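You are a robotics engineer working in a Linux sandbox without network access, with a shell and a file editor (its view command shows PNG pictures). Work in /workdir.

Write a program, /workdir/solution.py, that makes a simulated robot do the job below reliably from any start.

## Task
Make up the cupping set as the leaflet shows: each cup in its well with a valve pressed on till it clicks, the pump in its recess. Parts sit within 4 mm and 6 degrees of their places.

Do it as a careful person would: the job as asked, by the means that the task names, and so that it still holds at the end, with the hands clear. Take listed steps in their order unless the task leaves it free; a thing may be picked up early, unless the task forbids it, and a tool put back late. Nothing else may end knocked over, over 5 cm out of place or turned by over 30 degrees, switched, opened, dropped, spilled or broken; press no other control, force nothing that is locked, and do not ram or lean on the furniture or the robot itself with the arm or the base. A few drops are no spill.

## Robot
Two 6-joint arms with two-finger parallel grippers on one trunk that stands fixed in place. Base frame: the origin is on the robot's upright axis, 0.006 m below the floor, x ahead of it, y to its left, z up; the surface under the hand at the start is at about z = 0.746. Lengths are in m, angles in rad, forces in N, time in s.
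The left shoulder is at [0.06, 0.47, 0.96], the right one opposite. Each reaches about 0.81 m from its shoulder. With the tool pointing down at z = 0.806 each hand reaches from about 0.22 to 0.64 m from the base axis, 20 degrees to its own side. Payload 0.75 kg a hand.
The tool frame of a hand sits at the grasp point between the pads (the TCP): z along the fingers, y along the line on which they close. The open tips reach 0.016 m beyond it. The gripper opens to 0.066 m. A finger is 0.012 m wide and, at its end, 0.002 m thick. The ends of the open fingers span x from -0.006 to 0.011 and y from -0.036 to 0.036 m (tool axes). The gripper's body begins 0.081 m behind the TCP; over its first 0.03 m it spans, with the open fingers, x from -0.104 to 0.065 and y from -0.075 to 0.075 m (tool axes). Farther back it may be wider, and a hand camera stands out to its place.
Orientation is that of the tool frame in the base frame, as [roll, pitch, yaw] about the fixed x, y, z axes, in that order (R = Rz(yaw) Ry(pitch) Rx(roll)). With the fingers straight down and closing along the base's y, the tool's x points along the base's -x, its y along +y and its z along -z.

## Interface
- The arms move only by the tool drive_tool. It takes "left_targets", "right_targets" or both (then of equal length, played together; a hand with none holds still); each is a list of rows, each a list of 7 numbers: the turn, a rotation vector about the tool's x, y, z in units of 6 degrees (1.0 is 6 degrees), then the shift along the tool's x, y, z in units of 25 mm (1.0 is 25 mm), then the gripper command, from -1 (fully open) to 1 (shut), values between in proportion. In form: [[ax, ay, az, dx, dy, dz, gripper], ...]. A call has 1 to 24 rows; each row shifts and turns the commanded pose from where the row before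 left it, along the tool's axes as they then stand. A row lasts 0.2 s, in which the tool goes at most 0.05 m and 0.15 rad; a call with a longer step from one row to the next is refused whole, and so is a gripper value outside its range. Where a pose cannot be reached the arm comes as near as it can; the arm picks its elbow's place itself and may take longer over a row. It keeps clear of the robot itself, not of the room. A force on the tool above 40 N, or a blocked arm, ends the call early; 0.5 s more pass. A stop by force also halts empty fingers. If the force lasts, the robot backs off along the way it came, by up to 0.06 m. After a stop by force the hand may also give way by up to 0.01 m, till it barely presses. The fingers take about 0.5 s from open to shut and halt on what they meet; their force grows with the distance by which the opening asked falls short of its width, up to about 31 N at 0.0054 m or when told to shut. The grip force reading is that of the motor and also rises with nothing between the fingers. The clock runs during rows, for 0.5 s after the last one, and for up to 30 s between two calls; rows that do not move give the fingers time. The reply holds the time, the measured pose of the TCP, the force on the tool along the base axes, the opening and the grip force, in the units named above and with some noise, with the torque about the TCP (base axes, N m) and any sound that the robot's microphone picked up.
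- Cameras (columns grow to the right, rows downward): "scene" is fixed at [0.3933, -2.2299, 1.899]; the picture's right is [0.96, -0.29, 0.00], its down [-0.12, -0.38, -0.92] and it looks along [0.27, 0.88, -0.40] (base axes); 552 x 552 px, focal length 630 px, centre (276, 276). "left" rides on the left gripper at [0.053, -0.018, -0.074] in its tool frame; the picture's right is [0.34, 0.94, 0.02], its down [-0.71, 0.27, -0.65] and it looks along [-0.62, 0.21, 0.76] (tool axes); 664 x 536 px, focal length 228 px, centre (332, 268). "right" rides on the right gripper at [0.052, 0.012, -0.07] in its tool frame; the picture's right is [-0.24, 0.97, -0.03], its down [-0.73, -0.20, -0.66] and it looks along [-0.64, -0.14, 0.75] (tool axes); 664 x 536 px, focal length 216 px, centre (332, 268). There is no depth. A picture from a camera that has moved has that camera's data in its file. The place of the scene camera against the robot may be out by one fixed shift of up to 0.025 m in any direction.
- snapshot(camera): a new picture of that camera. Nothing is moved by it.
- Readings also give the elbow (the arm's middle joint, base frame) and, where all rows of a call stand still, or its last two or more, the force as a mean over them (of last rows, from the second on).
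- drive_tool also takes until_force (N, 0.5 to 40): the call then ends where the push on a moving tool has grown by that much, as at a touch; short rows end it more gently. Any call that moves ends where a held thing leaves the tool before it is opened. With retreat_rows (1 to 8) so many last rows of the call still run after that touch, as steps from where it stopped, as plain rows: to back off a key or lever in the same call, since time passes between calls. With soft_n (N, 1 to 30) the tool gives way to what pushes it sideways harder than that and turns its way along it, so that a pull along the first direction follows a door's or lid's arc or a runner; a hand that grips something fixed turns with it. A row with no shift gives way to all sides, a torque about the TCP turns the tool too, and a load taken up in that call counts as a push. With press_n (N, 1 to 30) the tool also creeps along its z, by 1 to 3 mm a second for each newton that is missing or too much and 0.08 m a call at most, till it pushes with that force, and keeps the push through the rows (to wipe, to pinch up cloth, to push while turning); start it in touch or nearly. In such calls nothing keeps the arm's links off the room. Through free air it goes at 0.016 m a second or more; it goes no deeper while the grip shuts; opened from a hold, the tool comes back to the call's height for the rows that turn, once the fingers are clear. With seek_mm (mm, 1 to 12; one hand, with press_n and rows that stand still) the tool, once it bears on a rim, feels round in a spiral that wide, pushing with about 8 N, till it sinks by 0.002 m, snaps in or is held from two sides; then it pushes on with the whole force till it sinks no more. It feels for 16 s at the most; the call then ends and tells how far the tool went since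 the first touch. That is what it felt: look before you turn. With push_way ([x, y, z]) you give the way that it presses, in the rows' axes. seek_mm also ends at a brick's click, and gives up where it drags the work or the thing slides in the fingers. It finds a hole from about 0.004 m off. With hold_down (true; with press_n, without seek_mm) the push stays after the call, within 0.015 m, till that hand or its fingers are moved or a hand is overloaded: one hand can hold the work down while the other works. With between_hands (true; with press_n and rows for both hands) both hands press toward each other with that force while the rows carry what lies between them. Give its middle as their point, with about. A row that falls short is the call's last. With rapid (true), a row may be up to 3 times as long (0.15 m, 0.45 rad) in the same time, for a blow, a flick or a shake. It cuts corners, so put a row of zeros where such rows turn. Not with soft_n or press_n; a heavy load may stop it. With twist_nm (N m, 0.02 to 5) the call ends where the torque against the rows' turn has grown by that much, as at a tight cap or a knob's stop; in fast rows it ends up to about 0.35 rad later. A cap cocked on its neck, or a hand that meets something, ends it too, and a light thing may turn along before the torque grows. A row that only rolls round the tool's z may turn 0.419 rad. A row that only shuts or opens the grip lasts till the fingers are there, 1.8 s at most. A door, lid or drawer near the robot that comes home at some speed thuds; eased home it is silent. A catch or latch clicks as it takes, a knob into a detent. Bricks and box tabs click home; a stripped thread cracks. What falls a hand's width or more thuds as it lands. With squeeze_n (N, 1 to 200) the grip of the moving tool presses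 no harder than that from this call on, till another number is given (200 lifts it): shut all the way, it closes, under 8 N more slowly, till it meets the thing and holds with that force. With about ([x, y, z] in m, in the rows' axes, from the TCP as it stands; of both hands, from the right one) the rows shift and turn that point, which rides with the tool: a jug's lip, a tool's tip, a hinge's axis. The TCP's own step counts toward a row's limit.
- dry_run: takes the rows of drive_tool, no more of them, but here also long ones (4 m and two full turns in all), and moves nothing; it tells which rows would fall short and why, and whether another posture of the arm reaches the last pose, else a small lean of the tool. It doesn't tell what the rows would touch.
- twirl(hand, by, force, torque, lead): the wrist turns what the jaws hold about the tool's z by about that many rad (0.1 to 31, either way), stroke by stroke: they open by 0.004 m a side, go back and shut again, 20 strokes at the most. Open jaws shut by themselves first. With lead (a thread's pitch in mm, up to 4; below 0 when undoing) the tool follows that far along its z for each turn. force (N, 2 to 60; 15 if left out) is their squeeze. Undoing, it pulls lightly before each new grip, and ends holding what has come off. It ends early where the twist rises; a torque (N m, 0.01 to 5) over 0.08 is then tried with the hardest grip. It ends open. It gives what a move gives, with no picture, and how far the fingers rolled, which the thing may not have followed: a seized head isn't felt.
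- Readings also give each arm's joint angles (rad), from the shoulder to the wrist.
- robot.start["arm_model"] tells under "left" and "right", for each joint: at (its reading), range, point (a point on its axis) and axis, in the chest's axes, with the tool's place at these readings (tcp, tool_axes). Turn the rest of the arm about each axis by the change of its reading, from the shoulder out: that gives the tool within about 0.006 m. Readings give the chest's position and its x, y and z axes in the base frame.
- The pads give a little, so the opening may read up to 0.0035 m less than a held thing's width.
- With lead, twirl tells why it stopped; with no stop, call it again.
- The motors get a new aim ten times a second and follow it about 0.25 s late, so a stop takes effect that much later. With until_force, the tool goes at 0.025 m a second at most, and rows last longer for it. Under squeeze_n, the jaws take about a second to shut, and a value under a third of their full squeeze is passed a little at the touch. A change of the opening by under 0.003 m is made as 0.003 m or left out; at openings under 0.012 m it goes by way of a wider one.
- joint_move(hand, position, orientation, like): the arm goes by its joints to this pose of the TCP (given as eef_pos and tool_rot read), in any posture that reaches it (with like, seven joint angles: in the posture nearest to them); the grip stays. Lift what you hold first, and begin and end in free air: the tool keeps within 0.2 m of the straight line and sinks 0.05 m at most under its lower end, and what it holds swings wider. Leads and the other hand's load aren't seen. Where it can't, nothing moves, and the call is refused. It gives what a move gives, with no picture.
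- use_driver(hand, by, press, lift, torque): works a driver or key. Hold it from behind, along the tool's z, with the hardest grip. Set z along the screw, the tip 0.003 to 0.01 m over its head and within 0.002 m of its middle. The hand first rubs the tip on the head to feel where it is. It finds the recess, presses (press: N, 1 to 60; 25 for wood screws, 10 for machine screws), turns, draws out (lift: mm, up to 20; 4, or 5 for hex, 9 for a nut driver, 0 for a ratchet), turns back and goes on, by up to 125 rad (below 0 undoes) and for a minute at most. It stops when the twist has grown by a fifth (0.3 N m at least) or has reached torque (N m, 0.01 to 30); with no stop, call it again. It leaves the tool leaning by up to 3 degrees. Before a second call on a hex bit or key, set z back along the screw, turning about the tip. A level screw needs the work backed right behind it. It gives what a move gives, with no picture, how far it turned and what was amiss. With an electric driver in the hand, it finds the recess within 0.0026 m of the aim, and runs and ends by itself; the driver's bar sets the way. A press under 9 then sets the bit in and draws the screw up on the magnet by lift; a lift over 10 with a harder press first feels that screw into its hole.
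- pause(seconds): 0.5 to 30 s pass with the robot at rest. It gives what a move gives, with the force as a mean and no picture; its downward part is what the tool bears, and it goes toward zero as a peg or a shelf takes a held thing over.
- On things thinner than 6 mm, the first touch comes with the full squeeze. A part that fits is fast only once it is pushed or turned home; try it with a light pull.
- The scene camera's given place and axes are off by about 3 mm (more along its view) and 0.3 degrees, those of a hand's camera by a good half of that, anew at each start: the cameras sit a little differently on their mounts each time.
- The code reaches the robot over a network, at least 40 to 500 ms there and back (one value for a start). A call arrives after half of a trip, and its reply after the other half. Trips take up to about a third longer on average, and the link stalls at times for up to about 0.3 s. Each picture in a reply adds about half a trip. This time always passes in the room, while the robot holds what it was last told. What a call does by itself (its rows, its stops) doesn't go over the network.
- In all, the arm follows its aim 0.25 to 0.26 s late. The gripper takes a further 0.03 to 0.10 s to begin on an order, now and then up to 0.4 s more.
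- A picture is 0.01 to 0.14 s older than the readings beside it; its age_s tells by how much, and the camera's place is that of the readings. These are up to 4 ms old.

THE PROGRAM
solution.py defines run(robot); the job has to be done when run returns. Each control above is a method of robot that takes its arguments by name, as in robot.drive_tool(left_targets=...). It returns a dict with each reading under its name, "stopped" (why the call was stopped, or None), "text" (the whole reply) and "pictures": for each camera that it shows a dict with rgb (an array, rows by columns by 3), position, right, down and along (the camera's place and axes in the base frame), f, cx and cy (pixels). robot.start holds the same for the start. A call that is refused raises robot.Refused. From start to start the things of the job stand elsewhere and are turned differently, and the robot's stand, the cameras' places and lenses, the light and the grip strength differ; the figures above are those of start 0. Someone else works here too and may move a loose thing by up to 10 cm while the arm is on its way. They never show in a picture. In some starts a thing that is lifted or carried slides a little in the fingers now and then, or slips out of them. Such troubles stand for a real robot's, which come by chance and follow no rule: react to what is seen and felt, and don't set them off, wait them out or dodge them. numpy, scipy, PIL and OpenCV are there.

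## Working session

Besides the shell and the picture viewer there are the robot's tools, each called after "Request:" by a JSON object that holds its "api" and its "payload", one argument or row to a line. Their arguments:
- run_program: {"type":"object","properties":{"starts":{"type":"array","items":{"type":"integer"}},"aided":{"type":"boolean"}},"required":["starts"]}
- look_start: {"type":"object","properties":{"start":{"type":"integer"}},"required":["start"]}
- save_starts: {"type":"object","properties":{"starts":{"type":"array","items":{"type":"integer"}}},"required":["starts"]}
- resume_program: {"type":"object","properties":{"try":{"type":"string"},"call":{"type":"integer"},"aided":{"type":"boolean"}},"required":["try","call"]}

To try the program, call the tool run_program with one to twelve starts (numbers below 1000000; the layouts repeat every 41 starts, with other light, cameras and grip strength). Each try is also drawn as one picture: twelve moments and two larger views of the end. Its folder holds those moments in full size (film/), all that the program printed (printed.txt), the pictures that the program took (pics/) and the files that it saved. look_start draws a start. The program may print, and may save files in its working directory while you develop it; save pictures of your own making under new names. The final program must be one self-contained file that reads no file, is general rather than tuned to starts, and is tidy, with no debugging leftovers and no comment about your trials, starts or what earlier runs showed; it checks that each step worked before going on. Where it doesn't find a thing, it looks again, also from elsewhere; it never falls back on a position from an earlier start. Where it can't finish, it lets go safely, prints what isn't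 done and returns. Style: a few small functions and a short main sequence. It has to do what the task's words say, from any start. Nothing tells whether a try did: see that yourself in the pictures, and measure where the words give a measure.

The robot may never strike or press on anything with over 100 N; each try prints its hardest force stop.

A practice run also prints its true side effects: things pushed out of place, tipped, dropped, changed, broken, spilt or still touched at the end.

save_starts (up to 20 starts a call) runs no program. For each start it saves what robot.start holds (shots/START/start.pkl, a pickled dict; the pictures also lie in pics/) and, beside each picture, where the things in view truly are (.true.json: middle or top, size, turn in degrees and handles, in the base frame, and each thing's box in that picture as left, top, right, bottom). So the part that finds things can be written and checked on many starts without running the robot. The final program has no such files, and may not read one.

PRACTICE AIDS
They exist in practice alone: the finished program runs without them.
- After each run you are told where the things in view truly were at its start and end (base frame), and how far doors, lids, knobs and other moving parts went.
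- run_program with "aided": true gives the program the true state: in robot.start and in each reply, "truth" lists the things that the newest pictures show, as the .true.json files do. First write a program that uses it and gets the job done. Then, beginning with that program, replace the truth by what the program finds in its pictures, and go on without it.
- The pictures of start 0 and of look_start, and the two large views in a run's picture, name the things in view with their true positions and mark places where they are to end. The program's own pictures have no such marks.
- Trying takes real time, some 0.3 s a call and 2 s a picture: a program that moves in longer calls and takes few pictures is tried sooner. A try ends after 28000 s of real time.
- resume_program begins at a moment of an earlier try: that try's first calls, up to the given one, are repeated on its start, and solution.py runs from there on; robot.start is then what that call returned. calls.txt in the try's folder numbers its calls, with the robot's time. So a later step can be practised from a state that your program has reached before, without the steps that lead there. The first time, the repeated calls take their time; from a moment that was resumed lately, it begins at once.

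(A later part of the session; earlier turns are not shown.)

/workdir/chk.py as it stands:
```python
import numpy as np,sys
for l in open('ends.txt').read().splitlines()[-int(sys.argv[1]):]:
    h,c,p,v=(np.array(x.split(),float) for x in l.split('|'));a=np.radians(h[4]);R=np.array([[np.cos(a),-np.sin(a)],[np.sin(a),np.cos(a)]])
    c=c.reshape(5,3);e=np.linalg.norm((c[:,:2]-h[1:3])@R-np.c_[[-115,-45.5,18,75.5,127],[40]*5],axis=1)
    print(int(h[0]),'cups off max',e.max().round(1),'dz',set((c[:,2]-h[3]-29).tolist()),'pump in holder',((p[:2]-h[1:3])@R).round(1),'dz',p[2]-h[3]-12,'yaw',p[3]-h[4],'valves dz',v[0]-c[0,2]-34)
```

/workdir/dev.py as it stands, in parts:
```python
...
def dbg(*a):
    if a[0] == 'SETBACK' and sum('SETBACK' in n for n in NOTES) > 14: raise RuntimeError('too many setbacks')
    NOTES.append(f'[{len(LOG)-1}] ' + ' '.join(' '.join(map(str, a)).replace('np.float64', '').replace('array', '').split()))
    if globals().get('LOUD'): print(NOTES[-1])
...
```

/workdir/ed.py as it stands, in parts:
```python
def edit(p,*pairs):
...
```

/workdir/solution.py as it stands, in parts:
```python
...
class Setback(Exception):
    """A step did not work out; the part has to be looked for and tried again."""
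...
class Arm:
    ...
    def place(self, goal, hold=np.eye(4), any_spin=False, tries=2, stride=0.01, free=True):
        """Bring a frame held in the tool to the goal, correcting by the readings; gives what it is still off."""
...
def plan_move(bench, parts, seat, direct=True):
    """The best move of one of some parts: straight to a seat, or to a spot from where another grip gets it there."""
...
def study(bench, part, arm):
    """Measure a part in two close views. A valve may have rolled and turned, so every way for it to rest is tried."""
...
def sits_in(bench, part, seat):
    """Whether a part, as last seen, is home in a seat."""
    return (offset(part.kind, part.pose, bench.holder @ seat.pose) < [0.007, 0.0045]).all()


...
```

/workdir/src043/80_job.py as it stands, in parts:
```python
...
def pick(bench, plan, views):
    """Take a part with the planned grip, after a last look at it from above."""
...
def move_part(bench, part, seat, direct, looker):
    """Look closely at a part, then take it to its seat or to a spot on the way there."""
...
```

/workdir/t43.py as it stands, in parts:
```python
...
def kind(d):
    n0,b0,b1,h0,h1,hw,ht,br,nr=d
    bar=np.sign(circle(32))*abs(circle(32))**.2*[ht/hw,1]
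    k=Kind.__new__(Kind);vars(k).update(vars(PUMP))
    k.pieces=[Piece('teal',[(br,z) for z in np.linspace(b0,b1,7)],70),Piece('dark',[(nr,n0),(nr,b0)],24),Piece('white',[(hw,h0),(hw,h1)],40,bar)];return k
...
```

```bash
cd /workdir && sed -n 718,864p solution.py
```

```text
def valve_kind():
    pieces = [Piece('red', [(8.4, 0.3), (8.4, 14.4), (6.6, 17)], 40),
              Piece('yellow', [(3.5, 20.2), (3.5, 22.2), (2.8, 22.8)], 24)]
    valve = Kind('valve', pieces, 8.5, heights=[10], bite=5, squeeze=31)
    for side, skew in itertools.product((-90, 90), (-18, 0, 18)):
        valve.add_grip(11.3, turn('x', np.radians(side + skew)), 1 if skew else 5, 23)    # by both ends
    for heading, lean in np.radians(grid([-150, -120, -60, -30, 30, 60, 120, 150], [-20, 20])):
        valve.add_grip(9, turn('x', np.pi / 2) @ turn('z', heading) @ turn('y', lean), 5, 23, 2)    # by two corners
    for lean in np.radians(np.r_[-150:-29:15, 30:151:15]):
        valve.add_grip(9, turn('y', np.pi - lean), 1.5, 17)    # with the very tips
    return valve


def pump_kind():
    bar = np.sign(circle(32)) * abs(circle(32)) ** 0.2 * [0.49, 1]
    pieces = [Piece('teal', [(14.8, z) for z in range(30, 147, 29)], 70), Piece('dark', [(11, 2), (11, 30)], 24),
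              Piece('white', [(27.8, 169.3), (27.8, 186.8)], 40, bar)]
    return Kind('pump', pieces, 15, heights=[80, 100, 120], bite=5, squeeze=25, rolls=(-20, -10, 0, 10, 20), symmetry=2)


CUPS = [cup_kind(*sized) for sized in (('broad', 28), ('large', 25), ('medium', 22), ('small', 19), ('slim', 16))]
VALVE, PUMP = valve_kind(), pump_kind()


def fit(kind, pose, views, slack, spread=(0.03, 0.01, 0.3, 0.3)):
    """Refine a part's pose by the edges within some slack of its outlines.

    The spread tells how far the pose may be off sideways, in height, in tilt and in spin.
    """
    pivot, change = pose @ shift(z=kind.middle), np.zeros(6)
    scales = np.array([view.scale(pivot[:3, 3]) for view in views])

    def moved(six):
        return shift(*six[:3]) @ pivot @ nudge(six * [0, 0, 0, 1, 1, 1]) @ inverse(pivot)

    for share in (1, 0.6, 0.3, 0.1, 0):
        reaches = np.round(1.5 + (0.0006 + share * slack) * scales)
        found = [(view, view.edges(kind.outline(view, moved(change) @ pose), reach))
                 for view, reach in zip(views, reaches)]
        back = inverse(moved(change))

        def misfit(six):
            step = moved(six) @ back
            return np.concatenate([view.misfit(edges, step) for view, edges in found])

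        change = robust_fit(misfit, change, np.repeat(spread, [2, 1, 2, 1]) / 3, reaches.mean() / 3, 1)
    return moved(change) @ pose


def match(kind, pose, views):
    """How well the views show a part at a pose: about 0 for not at all, up to 1."""
    contrasts = np.concatenate([view.contrasts(kind.outline(view, pose)) for view in views])
    return contrasts.sum() / max(len(contrasts), 25 * len(views))


def best_fit(kind, guesses, views, slack, *spread):
    """The (match, pose) of the best fit from some guesses. With much slack, the pump is also slid along its length."""
    options = []
    for guess, slide in itertools.product(guesses, np.arange(-3, 4) * 0.012 if kind is PUMP and slack > 0.005 else [0]):
        pose = fit(kind, guess @ shift(z=slide), views, slack, *spread)
        options.append((match(kind, pose, views) - abs(slide), pose))
    return max(options, key=first)


def likely_spots(kind, views, level):
    """The places where two or more views agree on a kind's tint, the plainest first. Near views count most."""
    points = MAP + (level + (0.032 if kind in CUPS else kind.radius - 0.003)) * UP
    size, total, weights, count = np.sqrt(kind.radius * kind.middle) / CELL, 0, 1, 0
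    off_trunk = trunk_gaps(points) > -0.01
    for view in views:
        pixels, to_eye = view.project(points), view.pose[:3, 3] - points
        shown = view.shows(pixels) & (unit(to_eye)[..., 2] > 0.4) & off_trunk
        tint, weight = view.tint(pixels, kind.pieces[0].tint), shown * (0.3 / length(to_eye)) ** 2
        rich = shown * np.tanh(np.maximum(tint - np.percentile(tint[shown], 70), 0) / (80 if kind in CUPS else 150))
        total += weight * (cv2.GaussianBlur(rich, (0, 0), 0.5 * size) - cv2.GaussianBlur(rich, (0, 0), 2 * size))
        weights, count = weights + weight, count + shown
    strength = cv2.GaussianBlur(total / weights * (count > 1), (0, 0), 0.3 * size)
    peaks = (strength == ndimage.maximum_filter(strength, int(1.5 * size))) & (strength > 0.04)
    return points[peaks][np.argsort(-strength[peaks])]


def resting_poses(kind, spot, count, tilts=(90,)):
    """Ways for a part to rest on a spot: standing, if it can, and tipped over in so many directions."""
    heading, tilt = np.radians(grid(np.arange(count) * 360 / count, tilts)).T
    lying = shift(*spot + kind.radius * UP) @ turn('z', heading) @ turn('y', tilt) @ shift(z=-kind.middle)
    return list(lying) if kind is PUMP else [shift(*spot), *lying]


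def identify(kinds, spot, views):
    """For each of some kinds, the (match, pose, kind) that best explains what rests on a spot."""
    def fitted(kind, guesses, slack):
        return *best_fit(kind, guesses, views, slack), kind

    views = [view for view in views if view.shows(view.project(spot[None] + 0.01 * UP))]
    views = sorted(views, key=lambda view: length(view.pose[:3, 3] - spot))[:3]
    if len(views) < 2:
        return []
    found = [fitted(kind, [shift(*spot)], 0.01) for kind in kinds if kind in CUPS]
    if found and max(found, key=first)[0] > 0.7:
        return found
    for kind in kinds[::2]:
        guesses = resting_poses(kind, spot, 24 if kind is PUMP else 10, (45, 90, 135) if kind in CUPS else (90,))
        found.append(fitted(kind, guesses, min(0.003 + 0.12 * kind.height, 0.018)))
    return [fitted(kind, [max(found, key=first)[1]], 0.005) for kind in kinds]


class Seat:
    """Where a part belongs, in the holder's frame, and how deep it slides in to get there."""

    def __init__(self, kind, pose, depth, under=None):
        self.kind, self.pose, self.depth, self.under = kind, pose, depth, under
        self.name = f'the valve on the {under.kind.name}' if under else f'the {kind.name}'


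COLLAR = 0.0546
CUP_SEATS = [Seat(cup, shift(*well[:2], -DEPTH), DEPTH) for cup, well in zip(CUPS, WELLS)]
VALVE_SEATS = [Seat(VALVE, seat.pose @ shift(z=COLLAR), 0.0095, seat) for seat in CUP_SEATS]
PUMP_SEAT = Seat(PUMP, shift(-0.095, -0.044, 0.002) @ turn('y', np.pi / 2), 0.008)
SEATS = CUP_SEATS + VALVE_SEATS + [PUMP_SEAT]


class Part:
    """A part with its pose (None while it is in a hand or not found) and, once it is in place, its seat."""

    def __init__(self, kind):
        self.kind, self.pose, self.seat, self.last_seen = kind, None, None, None
        self.failures, self.moves = 0, 0

    def middle(self):
        return carry(self.pose, self.kind.middle * UP)

    def gaps(self, points):
        gaps = length(points - self.middle()) - 0.7 * self.kind.height
        near = gaps < 0.03
        gaps[near] = self.kind.gaps(carry(inverse(self.pose), points[near]))
        return gaps


# ---------------------------------------------------------------- the bench

BOARD = 0.009
LEAFLET = np.array([[-0.32, 0.17, -0.1], [0.4, 0.55, 0.25]])    # the room it stands in somewhere, in the holder's frame
GAZE = 0.25    # the angle from the fingers' direction at which a hand's camera sees best
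```

```bash
cd /workdir && cat build.py ed.py q.sh n.sh; ls src; ls -d runs/04[0-2]* | tr '\n' ' '
```

```text
import sys,glob,re
def source(dev=True,extra=None):
    s=''.join(open(f).read() for f in sorted(glob.glob('/workdir/src/[0-9]*.py')))
    if dev: return s+(open(extra).read() if extra else '')+open('/workdir/dev.py').read()
    return re.sub(r'(?m)^ *(dbg|keep)\(.*\n','',s).rstrip()+'\n'
if __name__=='__main__':
    open('/workdir/solution.py','w').write(source(sys.argv[1]=='dev',*sys.argv[2:]))
def edit(p,*pairs):
    import glob
    p=glob.glob(f'/workdir/src/{p}_*.py')[0] if isinstance(p,int) else p
    s=open(p).read()
    for a,b in pairs:
        if isinstance(a,tuple): i=s.index(a[0]);j=s.index(a[1],i) if a[1] else len(s);s=s[:i]+b+s[j:]
        else:
            assert a in s,(p,a);s=s.replace(a,b)
    open(p,'w').write(s)
for r in runs/$1_*; do echo "$r: $(grep -E 'CAUGHT|SETBACK' $r/notes.txt | sed 's/CAUGHT/C/; s/SETBACK//' | tr '\n' ' ')"; done
# n.sh run lo hi [exclude]
awk -F'[][]' -v a=$2 -v b=$3 '$2>=a && $2<=b' runs/$1/notes.txt | grep -Ev "${4:-register}" | cut -c1-150
10_geometry.py
20_arm.py
30_vision.py
40_parts.py
50_bench.py
60_plan.py
70_find.py
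80_job.py
runs/040_start2017 runs/040_start2018 runs/040_start2019 runs/040_start2020 runs/040_start2021 runs/040_start2022 runs/040_start2023 runs/040_start2024 runs/041_start2017 runs/042_start105 runs/042_start2009 runs/042_start2017 runs/042_start2022 runs/042_start213 runs/042_start64 runs/042_start68 runs/042_start87 
```

```bash
cd /workdir && for d in runs/0[34][0-9]_start[12]0[0-9][0-9]; do n=$(grep -c "not where it was expected" $d/printed.txt); [ $n -gt 0 ] && echo "$d $(grep 'not where it was expected' $d/printed.txt | sed 's/Setback: the //; s/ is not where.*//' | tr '\n' ',')"; done; cat dev.py; grep -n "dbg\|keep" src/70_find.py
```

```text
runs/031_start1007 large cup,valve,
runs/032_start1010 large cup,
runs/032_start1012 valve,
runs/033_start1013 valve,
runs/033_start1018 slim cup,
runs/033_start1019 valve,
runs/034_start1013 valve,
runs/034_start1023 valve,
runs/034_start1025 slim cup,
runs/034_start1026 valve,
runs/035_start1027 large cup,
runs/035_start1031 large cup,
runs/036_start2002 valve,
runs/036_start2003 broad cup,
runs/036_start2004 large cup,
runs/036_start2005 valve,
runs/039_start2009 slim cup,small cup,
runs/039_start2011 valve,
runs/040_start2022 valve,
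runs/043_start2026 large cup,
runs/043_start2027 large cup,
runs/043_start2031 small cup,
runs/043_start2032 valve,valve,valve,valve,valve,

# ================= DEV
import pickle, time, traceback, sys
np.set_printoptions(precision=1, suppress=True, linewidth=220)
LOG = []
TRUTH = {}
class Recorder:
    def __init__(self, robot):
        self._robot = robot; self.Refused = robot.Refused
        self.start = {k: v for k, v in robot.start.items() if k != 'truth'}
        LOG.append(('start', {}, robot.start))
    def __getattr__(self, name):
        def call(**kw):
            try:
                r = getattr(self._robot, name)(**kw)
            except self.Refused as e:
                LOG.append((name, kw, 'refused ' + str(e))); raise
            LOG.append((name, kw, dict(r, pictures={k: dict(p, rgb=None) for k, p in (r.get('pictures') or {}).items()})))
            return {k: v for k, v in r.items() if k != 'truth'}
        return call
NOTES = []
def dbg(*a):
    if a[0] == 'SETBACK' and sum('SETBACK' in n for n in NOTES) > 14: raise RuntimeError('too many setbacks')
    NOTES.append(f'[{len(LOG)-1}] ' + ' '.join(' '.join(map(str, a)).replace('np.float64', '').replace('array', '').split()))
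    if globals().get('LOUD'): print(NOTES[-1])
KEPT = []
def keep(tag, kind, pose, views):
    T = [t for e in LOG[-2:] if isinstance(e[2], dict) for t in e[2].get('truth') or [] if kind.name.split()[0] in t['name'].split()[:2] and 'board' not in t['name']]
    if T and NOTES:
        c = carry(pose, kind.height / 2 * UP); t = min(T, key=lambda t: length(c - t['centre']))
        NOTES[-1] += f" | true {((c - t['centre']) * 1000).round().astype(int).tolist()} T{t['tilt']}"
    if globals().get('KEEP'): KEPT.append((len(LOG) - 1, tag, kind, pose, [(v, v.pose) for v in views]))
def sounds(arm):
    return {k: v for k, v in arm.reply.items() if v and not k.startswith(('left_', 'right_', 'chest', 'time', 'text', 'pictures'))}
_run = run
def run(robot):
    t = time.process_time()
    try:
        _run(Recorder(robot))
    except Exception:
        print(traceback.format_exc()[-(60 if 'too many' in traceback.format_exc()[-40:] else 1500):])
    finally:
        print('cpu', round(time.process_time() - t), 'calls', len(LOG))
        if not getattr(robot, '__dict__', {}).get('replay'):
            out = []
            for name, kw, r in LOG:
                if isinstance(r, dict) and r.get('pictures'):
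                    r = dict(r, pictures={k: dict(p, rgb=None) for k, p in r['pictures'].items()})
                out.append((name, kw, r))
            open('notes.txt', 'w').write('\n'.join(NOTES) + '\n')
            pickle.dump(out, open('log.pkl', 'wb'))
def restore(bench, S):
    bench.holder, bench.seen, bench.bare = S['holder'], S['seen'], S['bare']
    bench.green = dict(zip(bench.arms, S['green']))
    for arm, d, held in zip(bench.arms, S['arms'], S['held']):
        vars(arm).update(d); arm.part = None if held is None else bench.parts[held]
    for part, d, seat in zip(bench.parts, S['parts'], S['seats']):
        vars(part).update(d); part.seat = None if seat is None else SEATS[seat]
32:        dbg('holder', len(sightings), agree.sum(), bench.holder[:3, 3] * 1000, [arm.error * 1000 for arm in bench.arms])
53:            dbg('holder moved', x, y, yaw)
72:            dbg('found', kind.name, round(score, 2), pose[:3, 3] * 1000, pose[:3, 2].round(2).tolist())
98:    dbg('refine', kind.name, round(score, 2), round(match(kind, pose, views[-1:]), 2), (pose - part.pose)[:3, 3] * 1000, pose[:3, 2].round(2).tolist())
99:    keep('refine', kind, pose, views)
148:    dbg('register', view.arm.side, round(max(options, key=first)[0], 2), (view.pose @ inverse(rough) @ bench.holder - bench.holder)[:3, 3] * 1000)
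170:    dbg('CONFIRM', seat.name, offset(part.kind, part.pose, bench.holder @ seat.pose) * 1000)
```

```bash
cd /workdir && cat > e_.py <<'E'
from ed import edit
edit(80,(('def move_part(','    if plan.seat:\n        put_in'),'''def move_part(bench, part, seat, direct, arm):
    """Look closely at a part with the hand that is to take it, then take it to its seat or to a spot on the way."""
    views = {}
    while arm not in views:
        views[arm] = study(bench, part, arm)
        if not seat.under and sits_in(bench, part, seat):
            part.seat = seat
            return
        plan = plan_move(bench, [part], seat, direct)
        dbg('PLAN', seat.name, round(plan.cost, 2), plan.arm.side, 'OTHER' * (plan.arm is not arm), 'final' if plan.seat else 'relay', plan.width, 'tilts', [round(np.degrees(np.arccos(-t[2, 2])) * -np.sign(t[2, 0])) for t in (plan.pick, plan.place)], plan.pick[:3, 3] * 1000, plan.place[:3, 3] * 1000)
        if plan.cost == np.inf:
            raise Setback(f'there is no way to grip the {part.kind.name}')
        arm = plan.arm
    pick(bench, plan, views[arm])
'''))
E
python3 e_.py && python3 build.py dev && python3 -m py_compile solution.py && diff src043/80_job.py src/80_job.py | cut -c1-150
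```

```text
214,224c214,227
< def move_part(bench, part, seat, direct, looker):
<     """Look closely at a part, then take it to its seat or to a spot on the way there."""
<     views = study(bench, part, looker)
<     if not seat.under and sits_in(bench, part, seat):
<         part.seat = seat
<         return
<     plan = plan_move(bench, [part], seat, direct)
<     dbg('PLAN', seat.name, round(plan.cost, 2), plan.arm.side, 'final' if plan.seat else 'relay', plan.width, 'tilts', [round(np.degrees(np.arccos(-
<     if plan.cost == np.inf:
<         raise Setback(f'there is no way to grip the {part.kind.name}')
<     pick(bench, plan, views)
---
> def move_part(bench, part, seat, direct, arm):
>     """Look closely at a part with the hand that is to take it, then take it to its seat or to a spot on the way."""
>     views = {}
>     while arm not in views:
>         views[arm] = study(bench, part, arm)
>         if not seat.under and sits_in(bench, part, seat):
>             part.seat = seat
>             return
>         plan = plan_move(bench, [part], seat, direct)
>         dbg('PLAN', seat.name, round(plan.cost, 2), plan.arm.side, 'OTHER' * (plan.arm is not arm), 'final' if plan.seat else 'relay', plan.width, '
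>         if plan.cost == np.inf:
>             raise Setback(f'there is no way to grip the {part.kind.name}')
>         arm = plan.arm
>     pick(bench, plan, views[arm])
```

Request:
{"api": "run_program", "payload": {
  "starts": [2032,2033,2034,2035,2036,2037,2038,2039]
}}

```text
start 2032: the program ran to its end; ended at 1575 s after 673 calls; force stops 0; side effects: none; picture: runs/044_start2032/film.png
truly, at the start (base frame, m): cupping holder middle [0.371, 0.081, 0.745], turned -77.0 degrees; broad vacuum cup middle [0.319, 0.396, 0.775], turned 124.0 degrees; large vacuum cup middle [0.231, 0.356, 0.775], turned -76.0 degrees; medium vacuum cup middle [0.283, 0.468, 0.775], turned 57.0 degrees; small vacuum cup middle [0.251, 0.274, 0.775], turned -76.0 degrees; slim vacuum cup middle [0.192, 0.433, 0.775], turned -167.0 degrees; hand pump middle [0.511, -0.362, 0.757], turned 83.0 degrees; red valve middle [0.393, -0.308, 0.751], turned -20.0 degrees; red valve middle [0.389, -0.09, 0.742], turned 73.0 degrees; red valve middle [0.339, -0.301, 0.742], turned -151.0 degrees; red valve middle [0.35, -0.363, 0.742], turned 126.0 degrees; red valve middle [0.47, -0.209, 0.751], turned -35.0 degrees; valve board middle [0.422, -0.247, 0.738], turned -78.0 degrees; vacuum cup board middle [0.275, 0.365, 0.738], turned -76.0 degrees; cupping set leaflet middle [0.68, 0.178, 0.866], turned -77.0 degrees
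truly, at the end (base frame, m): cupping holder middle [0.372, 0.08, 0.745], turned -77.0 degrees; broad vacuum cup middle [0.384, 0.202, 0.774], turned 98.0 degrees; large vacuum cup middle [0.399, 0.134, 0.774], turned -97.0 degrees; medium vacuum cup middle [0.414, 0.073, 0.774], turned -30.0 degrees; small vacuum cup middle [0.429, 0.016, 0.774], turned -85.0 degrees; slim vacuum cup middle [0.441, -0.034, 0.774], turned 51.0 degrees; hand pump middle [0.329, 0.071, 0.757], turned -76.0 degrees; red valve middle [0.414, 0.073, 0.808], turned -176.0 degrees; red valve middle [0.384, 0.202, 0.808], turned -31.0 degrees; red valve middle [0.399, 0.134, 0.808], turned -166.0 degrees; red valve middle [0.441, -0.034, 0.808], turned 176.0 degrees; red valve middle [0.429, 0.016, 0.808], turned -80.0 degrees; vacuum cup board middle [0.275, 0.365, 0.738], turned -76.0 degrees; valve board middle [0.421, -0.247, 0.738], turned -78.0 degrees
Setback: the small cup is not where it was expected.
Setback: the pump slipped out of the fingers.
The set is made up.
cpu 151 calls 674

start 2033: the program ran to its end; ended at 1479 s after 708 calls; force stops 0; side effects: none; picture: runs/044_start2033/film.png
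truly, at the start (base frame, m): cupping holder middle [0.393, -0.114, 0.75], turned -96.0 degrees; broad vacuum cup middle [0.446, 0.152, 0.78], turned 105.0 degrees; large vacuum cup middle [0.362, 0.197, 0.78], turned -84.0 degrees; medium vacuum cup middle [0.452, 0.276, 0.78], turned -37.0 degrees; small vacuum cup middle [0.371, 0.114, 0.78], turned -84.0 degrees; slim vacuum cup middle [0.33, 0.259, 0.78], turned 29.0 degrees; hand pump middle [0.366, -0.395, 0.763], turned 69.0 degrees; red valve middle [0.301, -0.304, 0.759], turned 85.0 degrees; red valve middle [0.296, -0.352, 0.759], turned 85.0 degrees; red valve middle [0.315, -0.415, 0.757], turned 35.0 degrees; red valve middle [0.341, -0.575, 0.748], turned 14.0 degrees; valve board middle [0.339, -0.404, 0.744], turned -95.0 degrees; cupping set leaflet middle [0.642, -0.226, 0.872], turned -98.0 degrees; vacuum cup board middle [0.407, 0.2, 0.744], turned -84.0 degrees
truly, at the end (base frame, m): cupping holder middle [0.394, -0.114, 0.75], turned -95.0 degrees; broad vacuum cup middle [0.445, -0.004, 0.779], turned 96.0 degrees; large vacuum cup middle [0.438, -0.074, 0.779], turned 34.0 degrees; medium vacuum cup middle [0.433, -0.135, 0.779], turned -110.0 degrees; small vacuum cup middle [0.427, -0.194, 0.779], turned 114.0 degrees; slim vacuum cup middle [0.422, -0.244, 0.779], turned -44.0 degrees; hand pump middle [0.35, -0.112, 0.762], turned -96.0 degrees; red valve middle [0.445, -0.004, 0.813], turned -29.0 degrees; red valve middle [0.427, -0.194, 0.813], turned 94.0 degrees; red valve middle [0.422, -0.244, 0.813], turned -72.0 degrees; red valve middle [0.433, -0.135, 0.813], turned -162.0 degrees; red valve middle [0.438, -0.074, 0.813], turned -70.0 degrees; valve board middle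 [0.339, -0.404, 0.744], turned -95.0 degrees; vacuum cup board middle [0.407, 0.2, 0.744], turned -84.0 degrees; cupping set leaflet middle [0.642, -0.226, 0.872], turned -98.0 degrees
Setback: the valve is not where it was expected.
Setback: the pump is not in place.
Setback: there is no way to grip the pump.
Setback: there is no way to grip the pump.
Setback: there is no way to grip the pump.
The set is made up.
cpu 188 calls 709

start 2034: the program ran to its end; ended at 1470 s after 656 calls; force stops 0; side effects: none; picture: runs/044_start2034/film.png
truly, at the start (base frame, m): cupping holder middle [0.545, -0.088, 0.75], turned -102.0 degrees; broad vacuum cup middle [0.656, 0.19, 0.78], turned 68.0 degrees; large vacuum cup middle [0.553, 0.239, 0.78], turned -106.0 degrees; medium vacuum cup middle [0.629, 0.285, 0.78], turned 62.0 degrees; small vacuum cup middle [0.529, 0.158, 0.78], turned -106.0 degrees; slim vacuum cup middle [0.572, 0.327, 0.78], turned 59.0 degrees; hand pump middle [0.507, -0.508, 0.763], turned -130.0 degrees; red valve middle [0.526, -0.35, 0.756], turned -84.0 degrees; red valve middle [0.545, -0.313, 0.756], turned -45.0 degrees; red valve middle [0.433, -0.374, 0.759], turned 73.0 degrees; red valve middle [0.412, -0.464, 0.756], turned -64.0 degrees; red valve middle [0.41, -0.506, 0.747], turned -99.0 degrees; valve board middle [0.479, -0.388, 0.744], turned -107.0 degrees
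truly, at the end (base frame, m): cupping holder middle [0.545, -0.088, 0.75], turned -102.0 degrees; broad vacuum cup middle [0.607, 0.016, 0.779], turned 14.0 degrees; large vacuum cup middle [0.594, -0.052, 0.779], turned -147.0 degrees; medium vacuum cup middle [0.58, -0.115, 0.779], turned 12.0 degrees; small vacuum cup middle [0.568, -0.172, 0.779], turned -145.0 degrees; slim vacuum cup middle [0.559, -0.22, 0.779], turned 3.0 degrees; hand pump middle [0.502, -0.079, 0.762], turned -102.0 degrees; red valve middle [0.594, -0.052, 0.813], turned -135.0 degrees; red valve middle [0.568, -0.172, 0.813], turned -133.0 degrees; red valve middle [0.607, 0.016, 0.813], turned 103.0 degrees; red valve middle [0.58, -0.115, 0.813], turned -168.0 degrees; red valve middle [0.559, -0.22, 0.813], turned 138.0 degrees; valve board middle [0.48, -0.389, 0.744], turned -108.0 degrees
The set is made up.
cpu 150 calls 657

start 2035: the program ran to its end; ended at 1370 s after 599 calls; force stops 0; side effects: none; picture: runs/044_start2035/film.png
truly, at the start (base frame, m): cupping holder middle [0.471, -0.003, 0.751], turned -89.0 degrees; broad vacuum cup middle [0.503, 0.282, 0.781], turned 66.0 degrees; large vacuum cup middle [0.386, 0.319, 0.781], turned -81.0 degrees; medium vacuum cup middle [0.422, 0.379, 0.781], turned 33.0 degrees; small vacuum cup middle [0.4, 0.236, 0.781], turned -81.0 degrees; slim vacuum cup middle [0.361, 0.395, 0.781], turned -83.0 degrees; hand pump middle [0.504, -0.316, 0.764], turned 111.0 degrees; red valve middle [0.396, -0.317, 0.758], turned 17.0 degrees; red valve middle [0.434, -0.411, 0.758], turned -104.0 degrees; red valve middle [0.379, -0.441, 0.749], turned 146.0 degrees; red valve middle [0.385, -0.257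, 0.749], turned -93.0 degrees; red valve middle [0.453, -0.348, 0.758], turned -2.0 degrees; valve board middle [0.467, -0.319, 0.745], turned -94.0 degrees; vacuum cup board middle [0.431, 0.324, 0.745], turned -81.0 degrees; cupping set leaflet middle [0.717, -0.062, 0.873], turned -77.0 degrees
truly, at the end (base frame, m): cupping holder middle [0.47, -0.002, 0.751], turned -89.0 degrees; broad vacuum cup middle [0.508, 0.113, 0.78], turned 49.0 degrees; large vacuum cup middle [0.51, 0.043, 0.78], turned -120.0 degrees; medium vacuum cup middle [0.51, -0.018, 0.78], turned -149.0 degrees; small vacuum cup middle [0.511, -0.076, 0.78], turned -122.0 degrees; slim vacuum cup middle [0.513, -0.128, 0.78], turned -153.0 degrees; hand pump middle [0.426, -0.004, 0.763], turned -88.0 degrees; red valve middle [0.51, -0.018, 0.814], turned -121.0 degrees; red valve middle [0.511, -0.076, 0.814], turned -150.0 degrees; red valve middle [0.508, 0.113, 0.814], turned 128.0 degrees; red valve middle [0.513, -0.128, 0.814], turned -158.0 degrees; red valve middle [0.51, 0.043, 0.814], turned 154.0 degrees; vacuum cup board middle [0.431, 0.324, 0.745], turned -81.0 degrees; valve board middle [0.467, -0.319, 0.745], turned -93.0 degrees
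The set is made up.
cpu 134 calls 600

start 2036: the program ran to its end; ended at 1178 s after 539 calls; force stops 0; side effects: none; picture: runs/044_start2036/film.png
truly, at the start (base frame, m): cupping holder middle [0.432, -0.003, 0.744], turned -82.0 degrees; broad vacuum cup middle [0.431, 0.255, 0.775], turned -103.0 degrees; large vacuum cup middle [0.316, 0.316, 0.775], turned -82.0 degrees; medium vacuum cup middle [0.229, 0.388, 0.755], turned 83.0 degrees; small vacuum cup middle [0.328, 0.233, 0.775], turned -82.0 degrees; slim vacuum cup middle [0.299, 0.385, 0.775], turned 148.0 degrees; hand pump middle [0.494, -0.308, 0.757], turned -74.0 degrees; red valve middle [0.4, -0.378, 0.751], turned 155.0 degrees; red valve middle [0.403, -0.262, 0.753], turned 99.0 degrees; red valve middle [0.397, -0.322, 0.751], turned 37.0 degrees; red valve middle [0.482, -0.417, 0.751], turned -123.0 degrees; red valve middle [0.436, -0.459, 0.742], turned -62.0 degrees; vacuum cup board middle [0.36, 0.32, 0.738], turned -82.0 degrees; valve board middle [0.458, -0.302, 0.738], turned -81.0 degrees; cupping set leaflet middle [0.7, 0.085, 0.866], turned -93.0 degrees
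truly, at the end (base frame, m): cupping holder middle [0.432, -0.003, 0.744], turned -82.0 degrees; broad vacuum cup middle [0.455, 0.117, 0.774], turned -117.0 degrees; large vacuum cup middle [0.466, 0.049, 0.774], turned -138.0 degrees; medium vacuum cup middle [0.474, -0.016, 0.774], turned -147.0 degrees; small vacuum cup middle [0.482, -0.071, 0.774], turned 100.0 degrees; slim vacuum cup middle [0.49, -0.122, 0.774], turned 56.0 degrees; hand pump middle [0.388, -0.01, 0.756], turned -82.0 degrees; red valve middle [0.455, 0.117, 0.808], turned 149.0 degrees; red valve middle [0.474, -0.016, 0.808], turned 147.0 degrees; red valve middle [0.466, 0.049, 0.808], turned -139.0 degrees; red valve middle [0.482, -0.071, 0.808], turned -142.0 degrees; red valve middle [0.49, -0.122, 0.808], turned -37.0 degrees; vacuum cup board middle [0.36, 0.32, 0.738], turned -82.0 degrees; valve board middle [0.458, -0.302, 0.738], turned -81.0 degrees
The set is made up.
cpu 140 calls 540

start 2037: the program ran to its end; ended at 1335 s after 625 calls; force stops 0; side effects: none; picture: runs/044_start2037/film.png
truly, at the start (base frame, m): cupping holder middle [0.457, 0.007, 0.751], turned -78.0 degrees; broad vacuum cup middle [0.419, 0.302, 0.781], turned -136.0 degrees; large vacuum cup middle [0.344, 0.311, 0.781], turned -68.0 degrees; medium vacuum cup middle [0.393, 0.396, 0.781], turned 158.0 degrees; small vacuum cup middle [0.376, 0.233, 0.781], turned -68.0 degrees; slim vacuum cup middle [0.306, 0.367, 0.781], turned 67.0 degrees; hand pump middle [0.6, -0.255, 0.758], turned 112.0 degrees; red valve middle [0.443, -0.218, 0.76], turned 103.0 degrees; red valve middle [0.505, -0.423, 0.758], turned -18.0 degrees; red valve middle [0.474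, -0.321, 0.76], turned -81.0 degrees; red valve middle [0.515, -0.329, 0.758], turned -58.0 degrees; red valve middle [0.377, -0.359, 0.748], turned 53.0 degrees; vacuum cup board middle [0.386, 0.326, 0.745], turned -68.0 degrees; valve board middle [0.512, -0.301, 0.745], turned -77.0 degrees; cupping set leaflet middle [0.792, 0.11, 0.873], turned -75.0 degrees
truly, at the end (base frame, m): cupping holder middle [0.457, 0.007, 0.751], turned -77.0 degrees; broad vacuum cup middle [0.471, 0.129, 0.78], turned -150.0 degrees; large vacuum cup middle [0.487, 0.06, 0.78], turned -80.0 degrees; medium vacuum cup middle [0.501, -0.004, 0.78], turned -94.0 degrees; small vacuum cup middle [0.512, -0.059, 0.78], turned -114.0 degrees; slim vacuum cup middle [0.524, -0.107, 0.78], turned 3.0 degrees; hand pump middle [0.414, -0.003, 0.763], turned -79.0 degrees; red valve middle [0.501, -0.004, 0.814], turned 138.0 degrees; red valve middle [0.471, 0.129, 0.814], turned -177.0 degrees; red valve middle [0.512, -0.059, 0.814], turned -62.0 degrees; red valve middle [0.524, -0.107, 0.814], turned 164.0 degrees; red valve middle [0.487, 0.06, 0.814], turned -140.0 degrees; vacuum cup board middle [0.386, 0.326, 0.745], turned -68.0 degrees; valve board middle [0.512, -0.301, 0.745], turned -77.0 degrees
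Setback: the valve is not where it was expected.
The set is made up.
cpu 121 calls 626

start 2038: the program ran to its end; ended at 1300 s after 645 calls; force stops 0; side effects: none; picture: runs/044_start2038/film.png
truly, at the start (base frame, m): cupping holder middle [0.528, 0.178, 0.743], turned -77.0 degrees; broad vacuum cup middle [0.513, 0.446, 0.773], turned -26.0 degrees; large vacuum cup middle [0.415, 0.466, 0.773], turned -81.0 degrees; medium vacuum cup middle [0.473, 0.531, 0.773], turned -71.0 degrees; small vacuum cup middle [0.428, 0.383, 0.773], turned -81.0 degrees; slim vacuum cup middle [0.375, 0.557, 0.773], turned -45.0 degrees; hand pump middle [0.629, -0.215, 0.756], turned 159.0 degrees; red valve middle [0.609, -0.062, 0.749], turned -27.0 degrees; red valve middle [0.534, -0.006, 0.743], turned 98.0 degrees; red valve middle [0.517, -0.19, 0.749], turned -169.0 degrees; red valve middle [0.593, -0.232, 0.749], turned -60.0 degrees; red valve middle [0.581, -0.09, 0.749], turned -21.0 degrees; valve board middle [0.573, -0.141, 0.736], turned -74.0 degrees
truly, at the end (base frame, m): cupping holder middle [0.528, 0.178, 0.743], turned -77.0 degrees; broad vacuum cup middle [0.543, 0.299, 0.772], turned -37.0 degrees; large vacuum cup middle [0.556, 0.232, 0.772], turned -108.0 degrees; medium vacuum cup middle [0.572, 0.169, 0.772], turned -108.0 degrees; small vacuum cup middle [0.583, 0.114, 0.772], turned 118.0 degrees; slim vacuum cup middle [0.594, 0.064, 0.772], turned 46.0 degrees; hand pump middle [0.486, 0.169, 0.755], turned -78.0 degrees; red valve middle [0.556, 0.232, 0.806], turned 172.0 degrees; red valve middle [0.594, 0.064, 0.806], turned 126.0 degrees; red valve middle [0.583, 0.114, 0.806], turned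 131.0 degrees; red valve middle [0.543, 0.299, 0.806], turned 171.0 degrees; red valve middle [0.572, 0.169, 0.806], turned 159.0 degrees; vacuum cup board middle [0.46, 0.471, 0.736], turned -81.0 degrees
Setback: the pump slipped out of the fingers.
The set is made up.
cpu 138 calls 646

start 2039: the program ran to its end; ended at 1498 s after 730 calls; force stops 0; side effects: none; picture: runs/044_start2039/film.png
truly, at the start (base frame, m): cupping holder middle [0.543, 0.113, 0.752], turned -80.0 degrees; broad vacuum cup middle [0.507, 0.412, 0.782], turned -26.0 degrees; large vacuum cup middle [0.435, 0.425, 0.782], turned 138.0 degrees; medium vacuum cup middle [0.476, 0.509, 0.782], turned -90.0 degrees; small vacuum cup middle [0.516, 0.316, 0.782], turned 49.0 degrees; slim vacuum cup middle [0.398, 0.495, 0.782], turned 115.0 degrees; hand pump middle [0.61, -0.168, 0.765], turned 107.0 degrees; red valve middle [0.503, -0.126, 0.761], turned 99.0 degrees; red valve middle [0.51, -0.173, 0.761], turned 99.0 degrees; red valve middle [0.518, -0.235, 0.759], turned 64.0 degrees; red valve middle [0.572, -0.281, 0.759], turned -12.0 degrees; red valve middle [0.578, -0.333, 0.759], turned -87.0 degrees; vacuum cup board middle [0.462, 0.409, 0.746], turned -81.0 degrees; valve board middle [0.565, -0.213, 0.746], turned -81.0 degrees
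truly, at the end (base frame, m): cupping holder middle [0.543, 0.113, 0.752], turned -80.0 degrees; broad vacuum cup middle [0.562, 0.233, 0.781], turned -43.0 degrees; large vacuum cup middle [0.576, 0.165, 0.781], turned 114.0 degrees; medium vacuum cup middle [0.585, 0.102, 0.781], turned 0.0 degrees; small vacuum cup middle [0.594, 0.044, 0.781], turned 169.0 degrees; slim vacuum cup middle [0.605, -0.006, 0.781], turned -179.0 degrees; hand pump middle [0.499, 0.104, 0.764], turned -80.0 degrees; red valve middle [0.562, 0.233, 0.815], turned 142.0 degrees; red valve middle [0.605, -0.006, 0.815], turned 16.0 degrees; red valve middle [0.576, 0.165, 0.815], turned 160.0 degrees; red valve middle [0.594, 0.044, 0.815], turned 137.0 degrees; red valve middle [0.585, 0.102, 0.815], turned 139.0 degrees; vacuum cup board middle [0.462, 0.409, 0.746], turned -81.0 degrees
Setback: the valve does not show in the fingers.
Setback: the valve does not show in the fingers.
The set is made up.
cpu 146 calls 731
```

```bash
cd /workdir && cat >> ends.txt <<'E'
2032 372 80 745 -77 | 384 202 774 399 134 774 414 73 774 429 16 774 441 -34 774 | 329 71 757 -76 | 808
2033 394 -114 750 -95 | 445 -4 779 438 -74 779 433 -135 779 427 -194 779 422 -244 779 | 350 -112 762 -96 | 813
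2034 545 -88 750 -102 | 607 16 779 594 -52 779 580 -115 779 568 -172 779 559 -220 779 | 502 -79 762 -102 | 813
2035 470 -2 751 -89 | 508 113 780 510 43 780 510 -18 780 511 -76 780 513 -128 780 | 426 -4 763 -88 | 814
2036 432 -3 744 -82 | 455 117 774 466 49 774 474 -16 774 482 -71 774 490 -122 774 | 388 -10 756 -82 | 808
2037 457 7 751 -77 | 471 129 780 487 60 780 501 -4 780 512 -59 780 524 -107 780 | 414 -3 763 -79 | 814
2038 528 178 743 -77 | 543 299 772 556 232 772 572 169 772 583 114 772 594 64 772 | 486 169 755 -78 | 806
2039 543 113 752 -80 | 562 233 781 576 165 781 585 102 781 594 44 781 605 -6 781 | 499 104 764 -80 | 815
E
python3 chk.py 8; bash q.sh 044; grep -c OTHER runs/044_*/notes.txt; grep -n -A40 "PLAN the pump" runs/044_start2033/notes.txt | grep -v register | cut -c1-170 | head -90
```

```text
2032 cups off max 1.9 dz {0.0} pump in holder [ -0.9 -43.9] dz 0.0 yaw 1.0 valves dz 0.0
2033 cups off max 1.9 dz {0.0} pump in holder [  1.8 -44. ] dz 0.0 yaw -1.0 valves dz 0.0
2034 cups off max 1.9 dz {0.0} pump in holder [  0.1 -43.9] dz 0.0 yaw 0.0 valves dz 0.0
2035 cups off max 1.4 dz {0.0} pump in holder [  1.2 -44. ] dz 0.0 yaw 1.0 valves dz 0.0
2036 cups off max 1.6 dz {1.0} pump in holder [  0.8 -44.5] dz 0.0 yaw 0.0 valves dz 0.0
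2037 cups off max 2.6 dz {0.0} pump in holder [  0.1 -44.1] dz 0.0 yaw -2.0 valves dz 0.0
2038 cups off max 1.9 dz {0.0} pump in holder [ -0.7 -42.9] dz 0.0 yaw -1.0 valves dz 0.0
2039 cups off max 2.2 dz {0.0} pump in holder [  1.2 -44.9] dz 0.0 yaw 0.0 valves dz 0.0
runs/044_start2032: [113] C [118] C [123] C [146]  the small cup is not where it was expected [620]  the pump slipped out of the fingers 
runs/044_start2033: [115] C [403]  the valve is not where it was expected [617]  the pump is not in place [628]  there is no way to grip the pump [638]  there is no way to grip the pump [648]  there is no way to grip the pump 
runs/044_start2034: 
runs/044_start2035: 
runs/044_start2036: [478] C 
runs/044_start2037: [163] C [341] C [349] C [377]  the valve is not where it was expected 
runs/044_start2038: [78] C [123] C [505]  the pump slipped out of the fingers 
runs/044_start2039: [164] C [273] C [281] C [286] C [289]  the valve does not show in the fingers [333] C [342]  the valve does not show in the fingers 
runs/044_start2032/notes.txt:0
runs/044_start2033/notes.txt:3
runs/044_start2034/notes.txt:0
runs/044_start2035/notes.txt:0
runs/044_start2036/notes.txt:0
runs/044_start2037/notes.txt:0
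runs/044_start2038/notes.txt:0
runs/044_start2039/notes.txt:0
456:[589] PLAN the pump 0.48 right final 0.03 tilts [-2, -1] [ 363.6 -393.7 779. ] [ 349.3 -110.7 781.5]
457-[589] route right False [184, 87]
458-[592] refine pump 0.89 0.9 [ 0.2 -0.3 -2.4] [0.38, 0.93, 0.01]
459-[594] at pick [ 0.8 -0.1 -0.8] [1.1 0.5 1.1]
460-[595] shut 0.0289 0.03 23.0
461-[596] route right True [81, 76, 96, 154, 94, 71]
462-[601] route left False [317, 267]
465-[605] held [(0.77), (0.95)] 0.85 0.85 [-0.4 0.5 0.9] [-0.1 0. -0.2]
466-[605] body gap 27.4
469-[609] held [(0.82), (0.84)] 0.83 0.83 [-0. -0.1 -0.3] [-0.1 0. 0.1]
470-[609] body gap 27.7
471-[610] above [ 0.1 -0.2 9. ] [0.9, 0.62, 1.6, -0.02, 0.93, -0.55]
472-[611] sinks 5.5 6.2
473-[612] sinks 1.8 2.6
474-[612] lowered True [ 0.2 -0.3 1.8] [-0.2 1.5 2.6]
477-[617] refine pump 0.74 0.76 [-1.6 -1.9 -1.4] [-0.11, -0.99, 0.04]
478-[617] CONFIRM the pump [2.5 6.7]
479-[617] SETBACK the pump is not in place
480-[622] route left False [266, 314]
481-[623] route right False [132, 176]
482-[625] route right False [180, 183]
483-[628] refine pump 0.75 0.72 [ 1. 0.5 -1.6] [-0.11, -0.99, 0.05]
484-[628] refine pump 0.75 0.72 [0. 0. 0.] [-0.11, -0.99, 0.05]
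485-[628] CONFIRM the pump [1.5 5.6]
486:[628] PLAN the pump inf left OTHER final 0.03 tilts [112, 108] [352.2 -85. 766.3] [352.5 -83.6 771.1]
487-[628] SETBACK there is no way to grip the pump
488-[632] route right False [183, 174]
489-[635] route right False [177, 182]
490-[638] refine pump 0.76 0.73 [-0.1 -0.1 0.3] [-0.11, -0.99, 0.05]
491-[638] refine pump 0.76 0.73 [-0. 0. 0.] [-0.11, -0.99, 0.05]
492-[638] CONFIRM the pump [1.8 5.8]
493:[638] PLAN the pump inf left OTHER final 0.03 tilts [112, 108] [352. -85.1 766.6] [352.5 -83.6 771.1]
494-[638] SETBACK there is no way to grip the pump
495-[642] route right False [182, 174]
496-[645] route right False [174, 182]
497-[648] refine pump 0.76 0.73 [ 0.2 -0.1 0.1] [-0.11, -0.99, 0.05]
498-[648] refine pump 0.76 0.73 [-0.1 0. 0. ] [-0.11, -0.99, 0.05]
499-[648] CONFIRM the pump [1.8 6.1]
500:[648] PLAN the pump inf left OTHER final 0.03 tilts [112, 108] [352.1 -85.2 766.7] [352.5 -83.6 771.1]
501-[648] SETBACK there is no way to grip the pump
502-[652] route right False [182, 175]
503-[655] route right False [175, 182]
504-[658] refine pump 0.76 0.72 [ 0. 0.2 -0.2] [-0.11, -0.99, 0.05]
505-[658] refine pump 0.76 0.73 [ 0. -0. 0.] [-0.11, -0.99, 0.05]
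506-[658] CONFIRM the pump [1.6 5.9]
507:[658] PLAN the pump 2.72 right relay 0.03 tilts [-5, -20] [ 347.6 -131.6 779.1] [259. -42.1 767.9]
508-[658] route right False [181, 87]
509-[660] refine pump 0.72 0.66 [ 0. -0.2 -0.2] [-0.11, -0.99, 0.05]
510-[663] at pick [0.3 1.3 0.2] [ 0.2 1.5 15. ]
511-[665] shut 0.0289 0.03 22.6
512-[666] route right True [82, 71]
513-[670] set down [0.6 0.8 0. ] [-1.9 -3.7 0.9]
514-[672] route right False [74, 165]
515-[674] route right False [169, 173]
516-[677] refine pump 0.93 0.96 [-3.9 0.1 -3. ] [-0.49, -0.87, -0.0]
517-[677] refine pump 0.93 0.96 [ 0. -0. 0.1] [-0.49, -0.87, -0.0]
518-[677] CONFIRM the pump [155.8 11. ]
519:[677] PLAN the pump 0.09 right final 0.03 tilts [-15, -15] [264.1 -20.2 764.5] [ 349.6 -108.3 780.2]
520-[677] route right False [174, 72]
521-[679] refine pump 0.91 0.89 [-0.1 0.2 -0.4] [-0.49, -0.87, 0.0]
522-[682] at pick [-0.3 0.7 -2.7] [-2.3 -5.2 0.6]
523-[683] shut 0.0289 0.03 22.5
524-[684] route right True [64, 86, 70]
525-[686] route left False [316, 267]
528-[690] held [(0.75), (0.95)] 0.84 0.86 [ 0.1 -0.1 2.5] [-0.3 0. 0.7]
529-[690] body gap 15.7
532-[693] held [(0.78), (0.81)] 0.79 0.8 [-0.5 -0.1 0.3] [-0.2 0. 0.6]
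533-[693] body gap 15.3
534-[694] above [-0.2 0.5 9.8] [0.95, 0.77, 1.35, -0.13, 1.26, -0.45]
535-[695] sinks 2.3 1.4
536-[696] sinks 2.2 4.0
537-[696] lowered True [0. 0. 2.2] [-1. -0.6 4. ]
540-[701] refine pump 0.74 0.68 [ 0.5 -2.5 -0.5] [-0.13, -0.99, -0.0]
541-[701] CONFIRM the pump [2.6 1.3]
542-[701] route right False [88, 314]
543-[702] route left False [269, 166]
544-[704] route left False [165, 314]
545-[705] route right False [322, 178]
548-[707] refine valve 0.98 0.99 [ 1.4 0. -0.6] [-0.04, -0.0, 1.0]
549-[707] CONFIRM the valve on the broad cup [0.9 0.7]
550-[707] refine valve 0.99 1.0 [ 0.8 -1.4 -0.7] [-0.03, 0.01, 1.0]
551-[707] CONFIRM the valve on the large cup [1.4 0.7]
552-[707] refine valve 0.98 0.98 [ 2.2 1.4 -0.8] [-0.02, -0.0, 1.0]
553-[707] CONFIRM the valve on the medium cup [2.4 0.9]
554-[707] refine valve 0.97 0.95 [ 0.5 -0.7 -0.9] [-0.01, -0.0, 1.0]
555-[707] CONFIRM the valve on the small cup [0.9 1.1]
556-[707] refine valve 0.99 0.98 [ 0.5 0.9 -0.9] [-0.01, 0.0, 1.0]
557-[707] CONFIRM the valve on the slim cup [1. 1.1]
558-[707] refine pump 0.78 0.77 [ 1. -1.8 -1.7] [-0.13, -0.99, 0.01]
559-[707] CONFIRM the pump [2.1 1.7]
```

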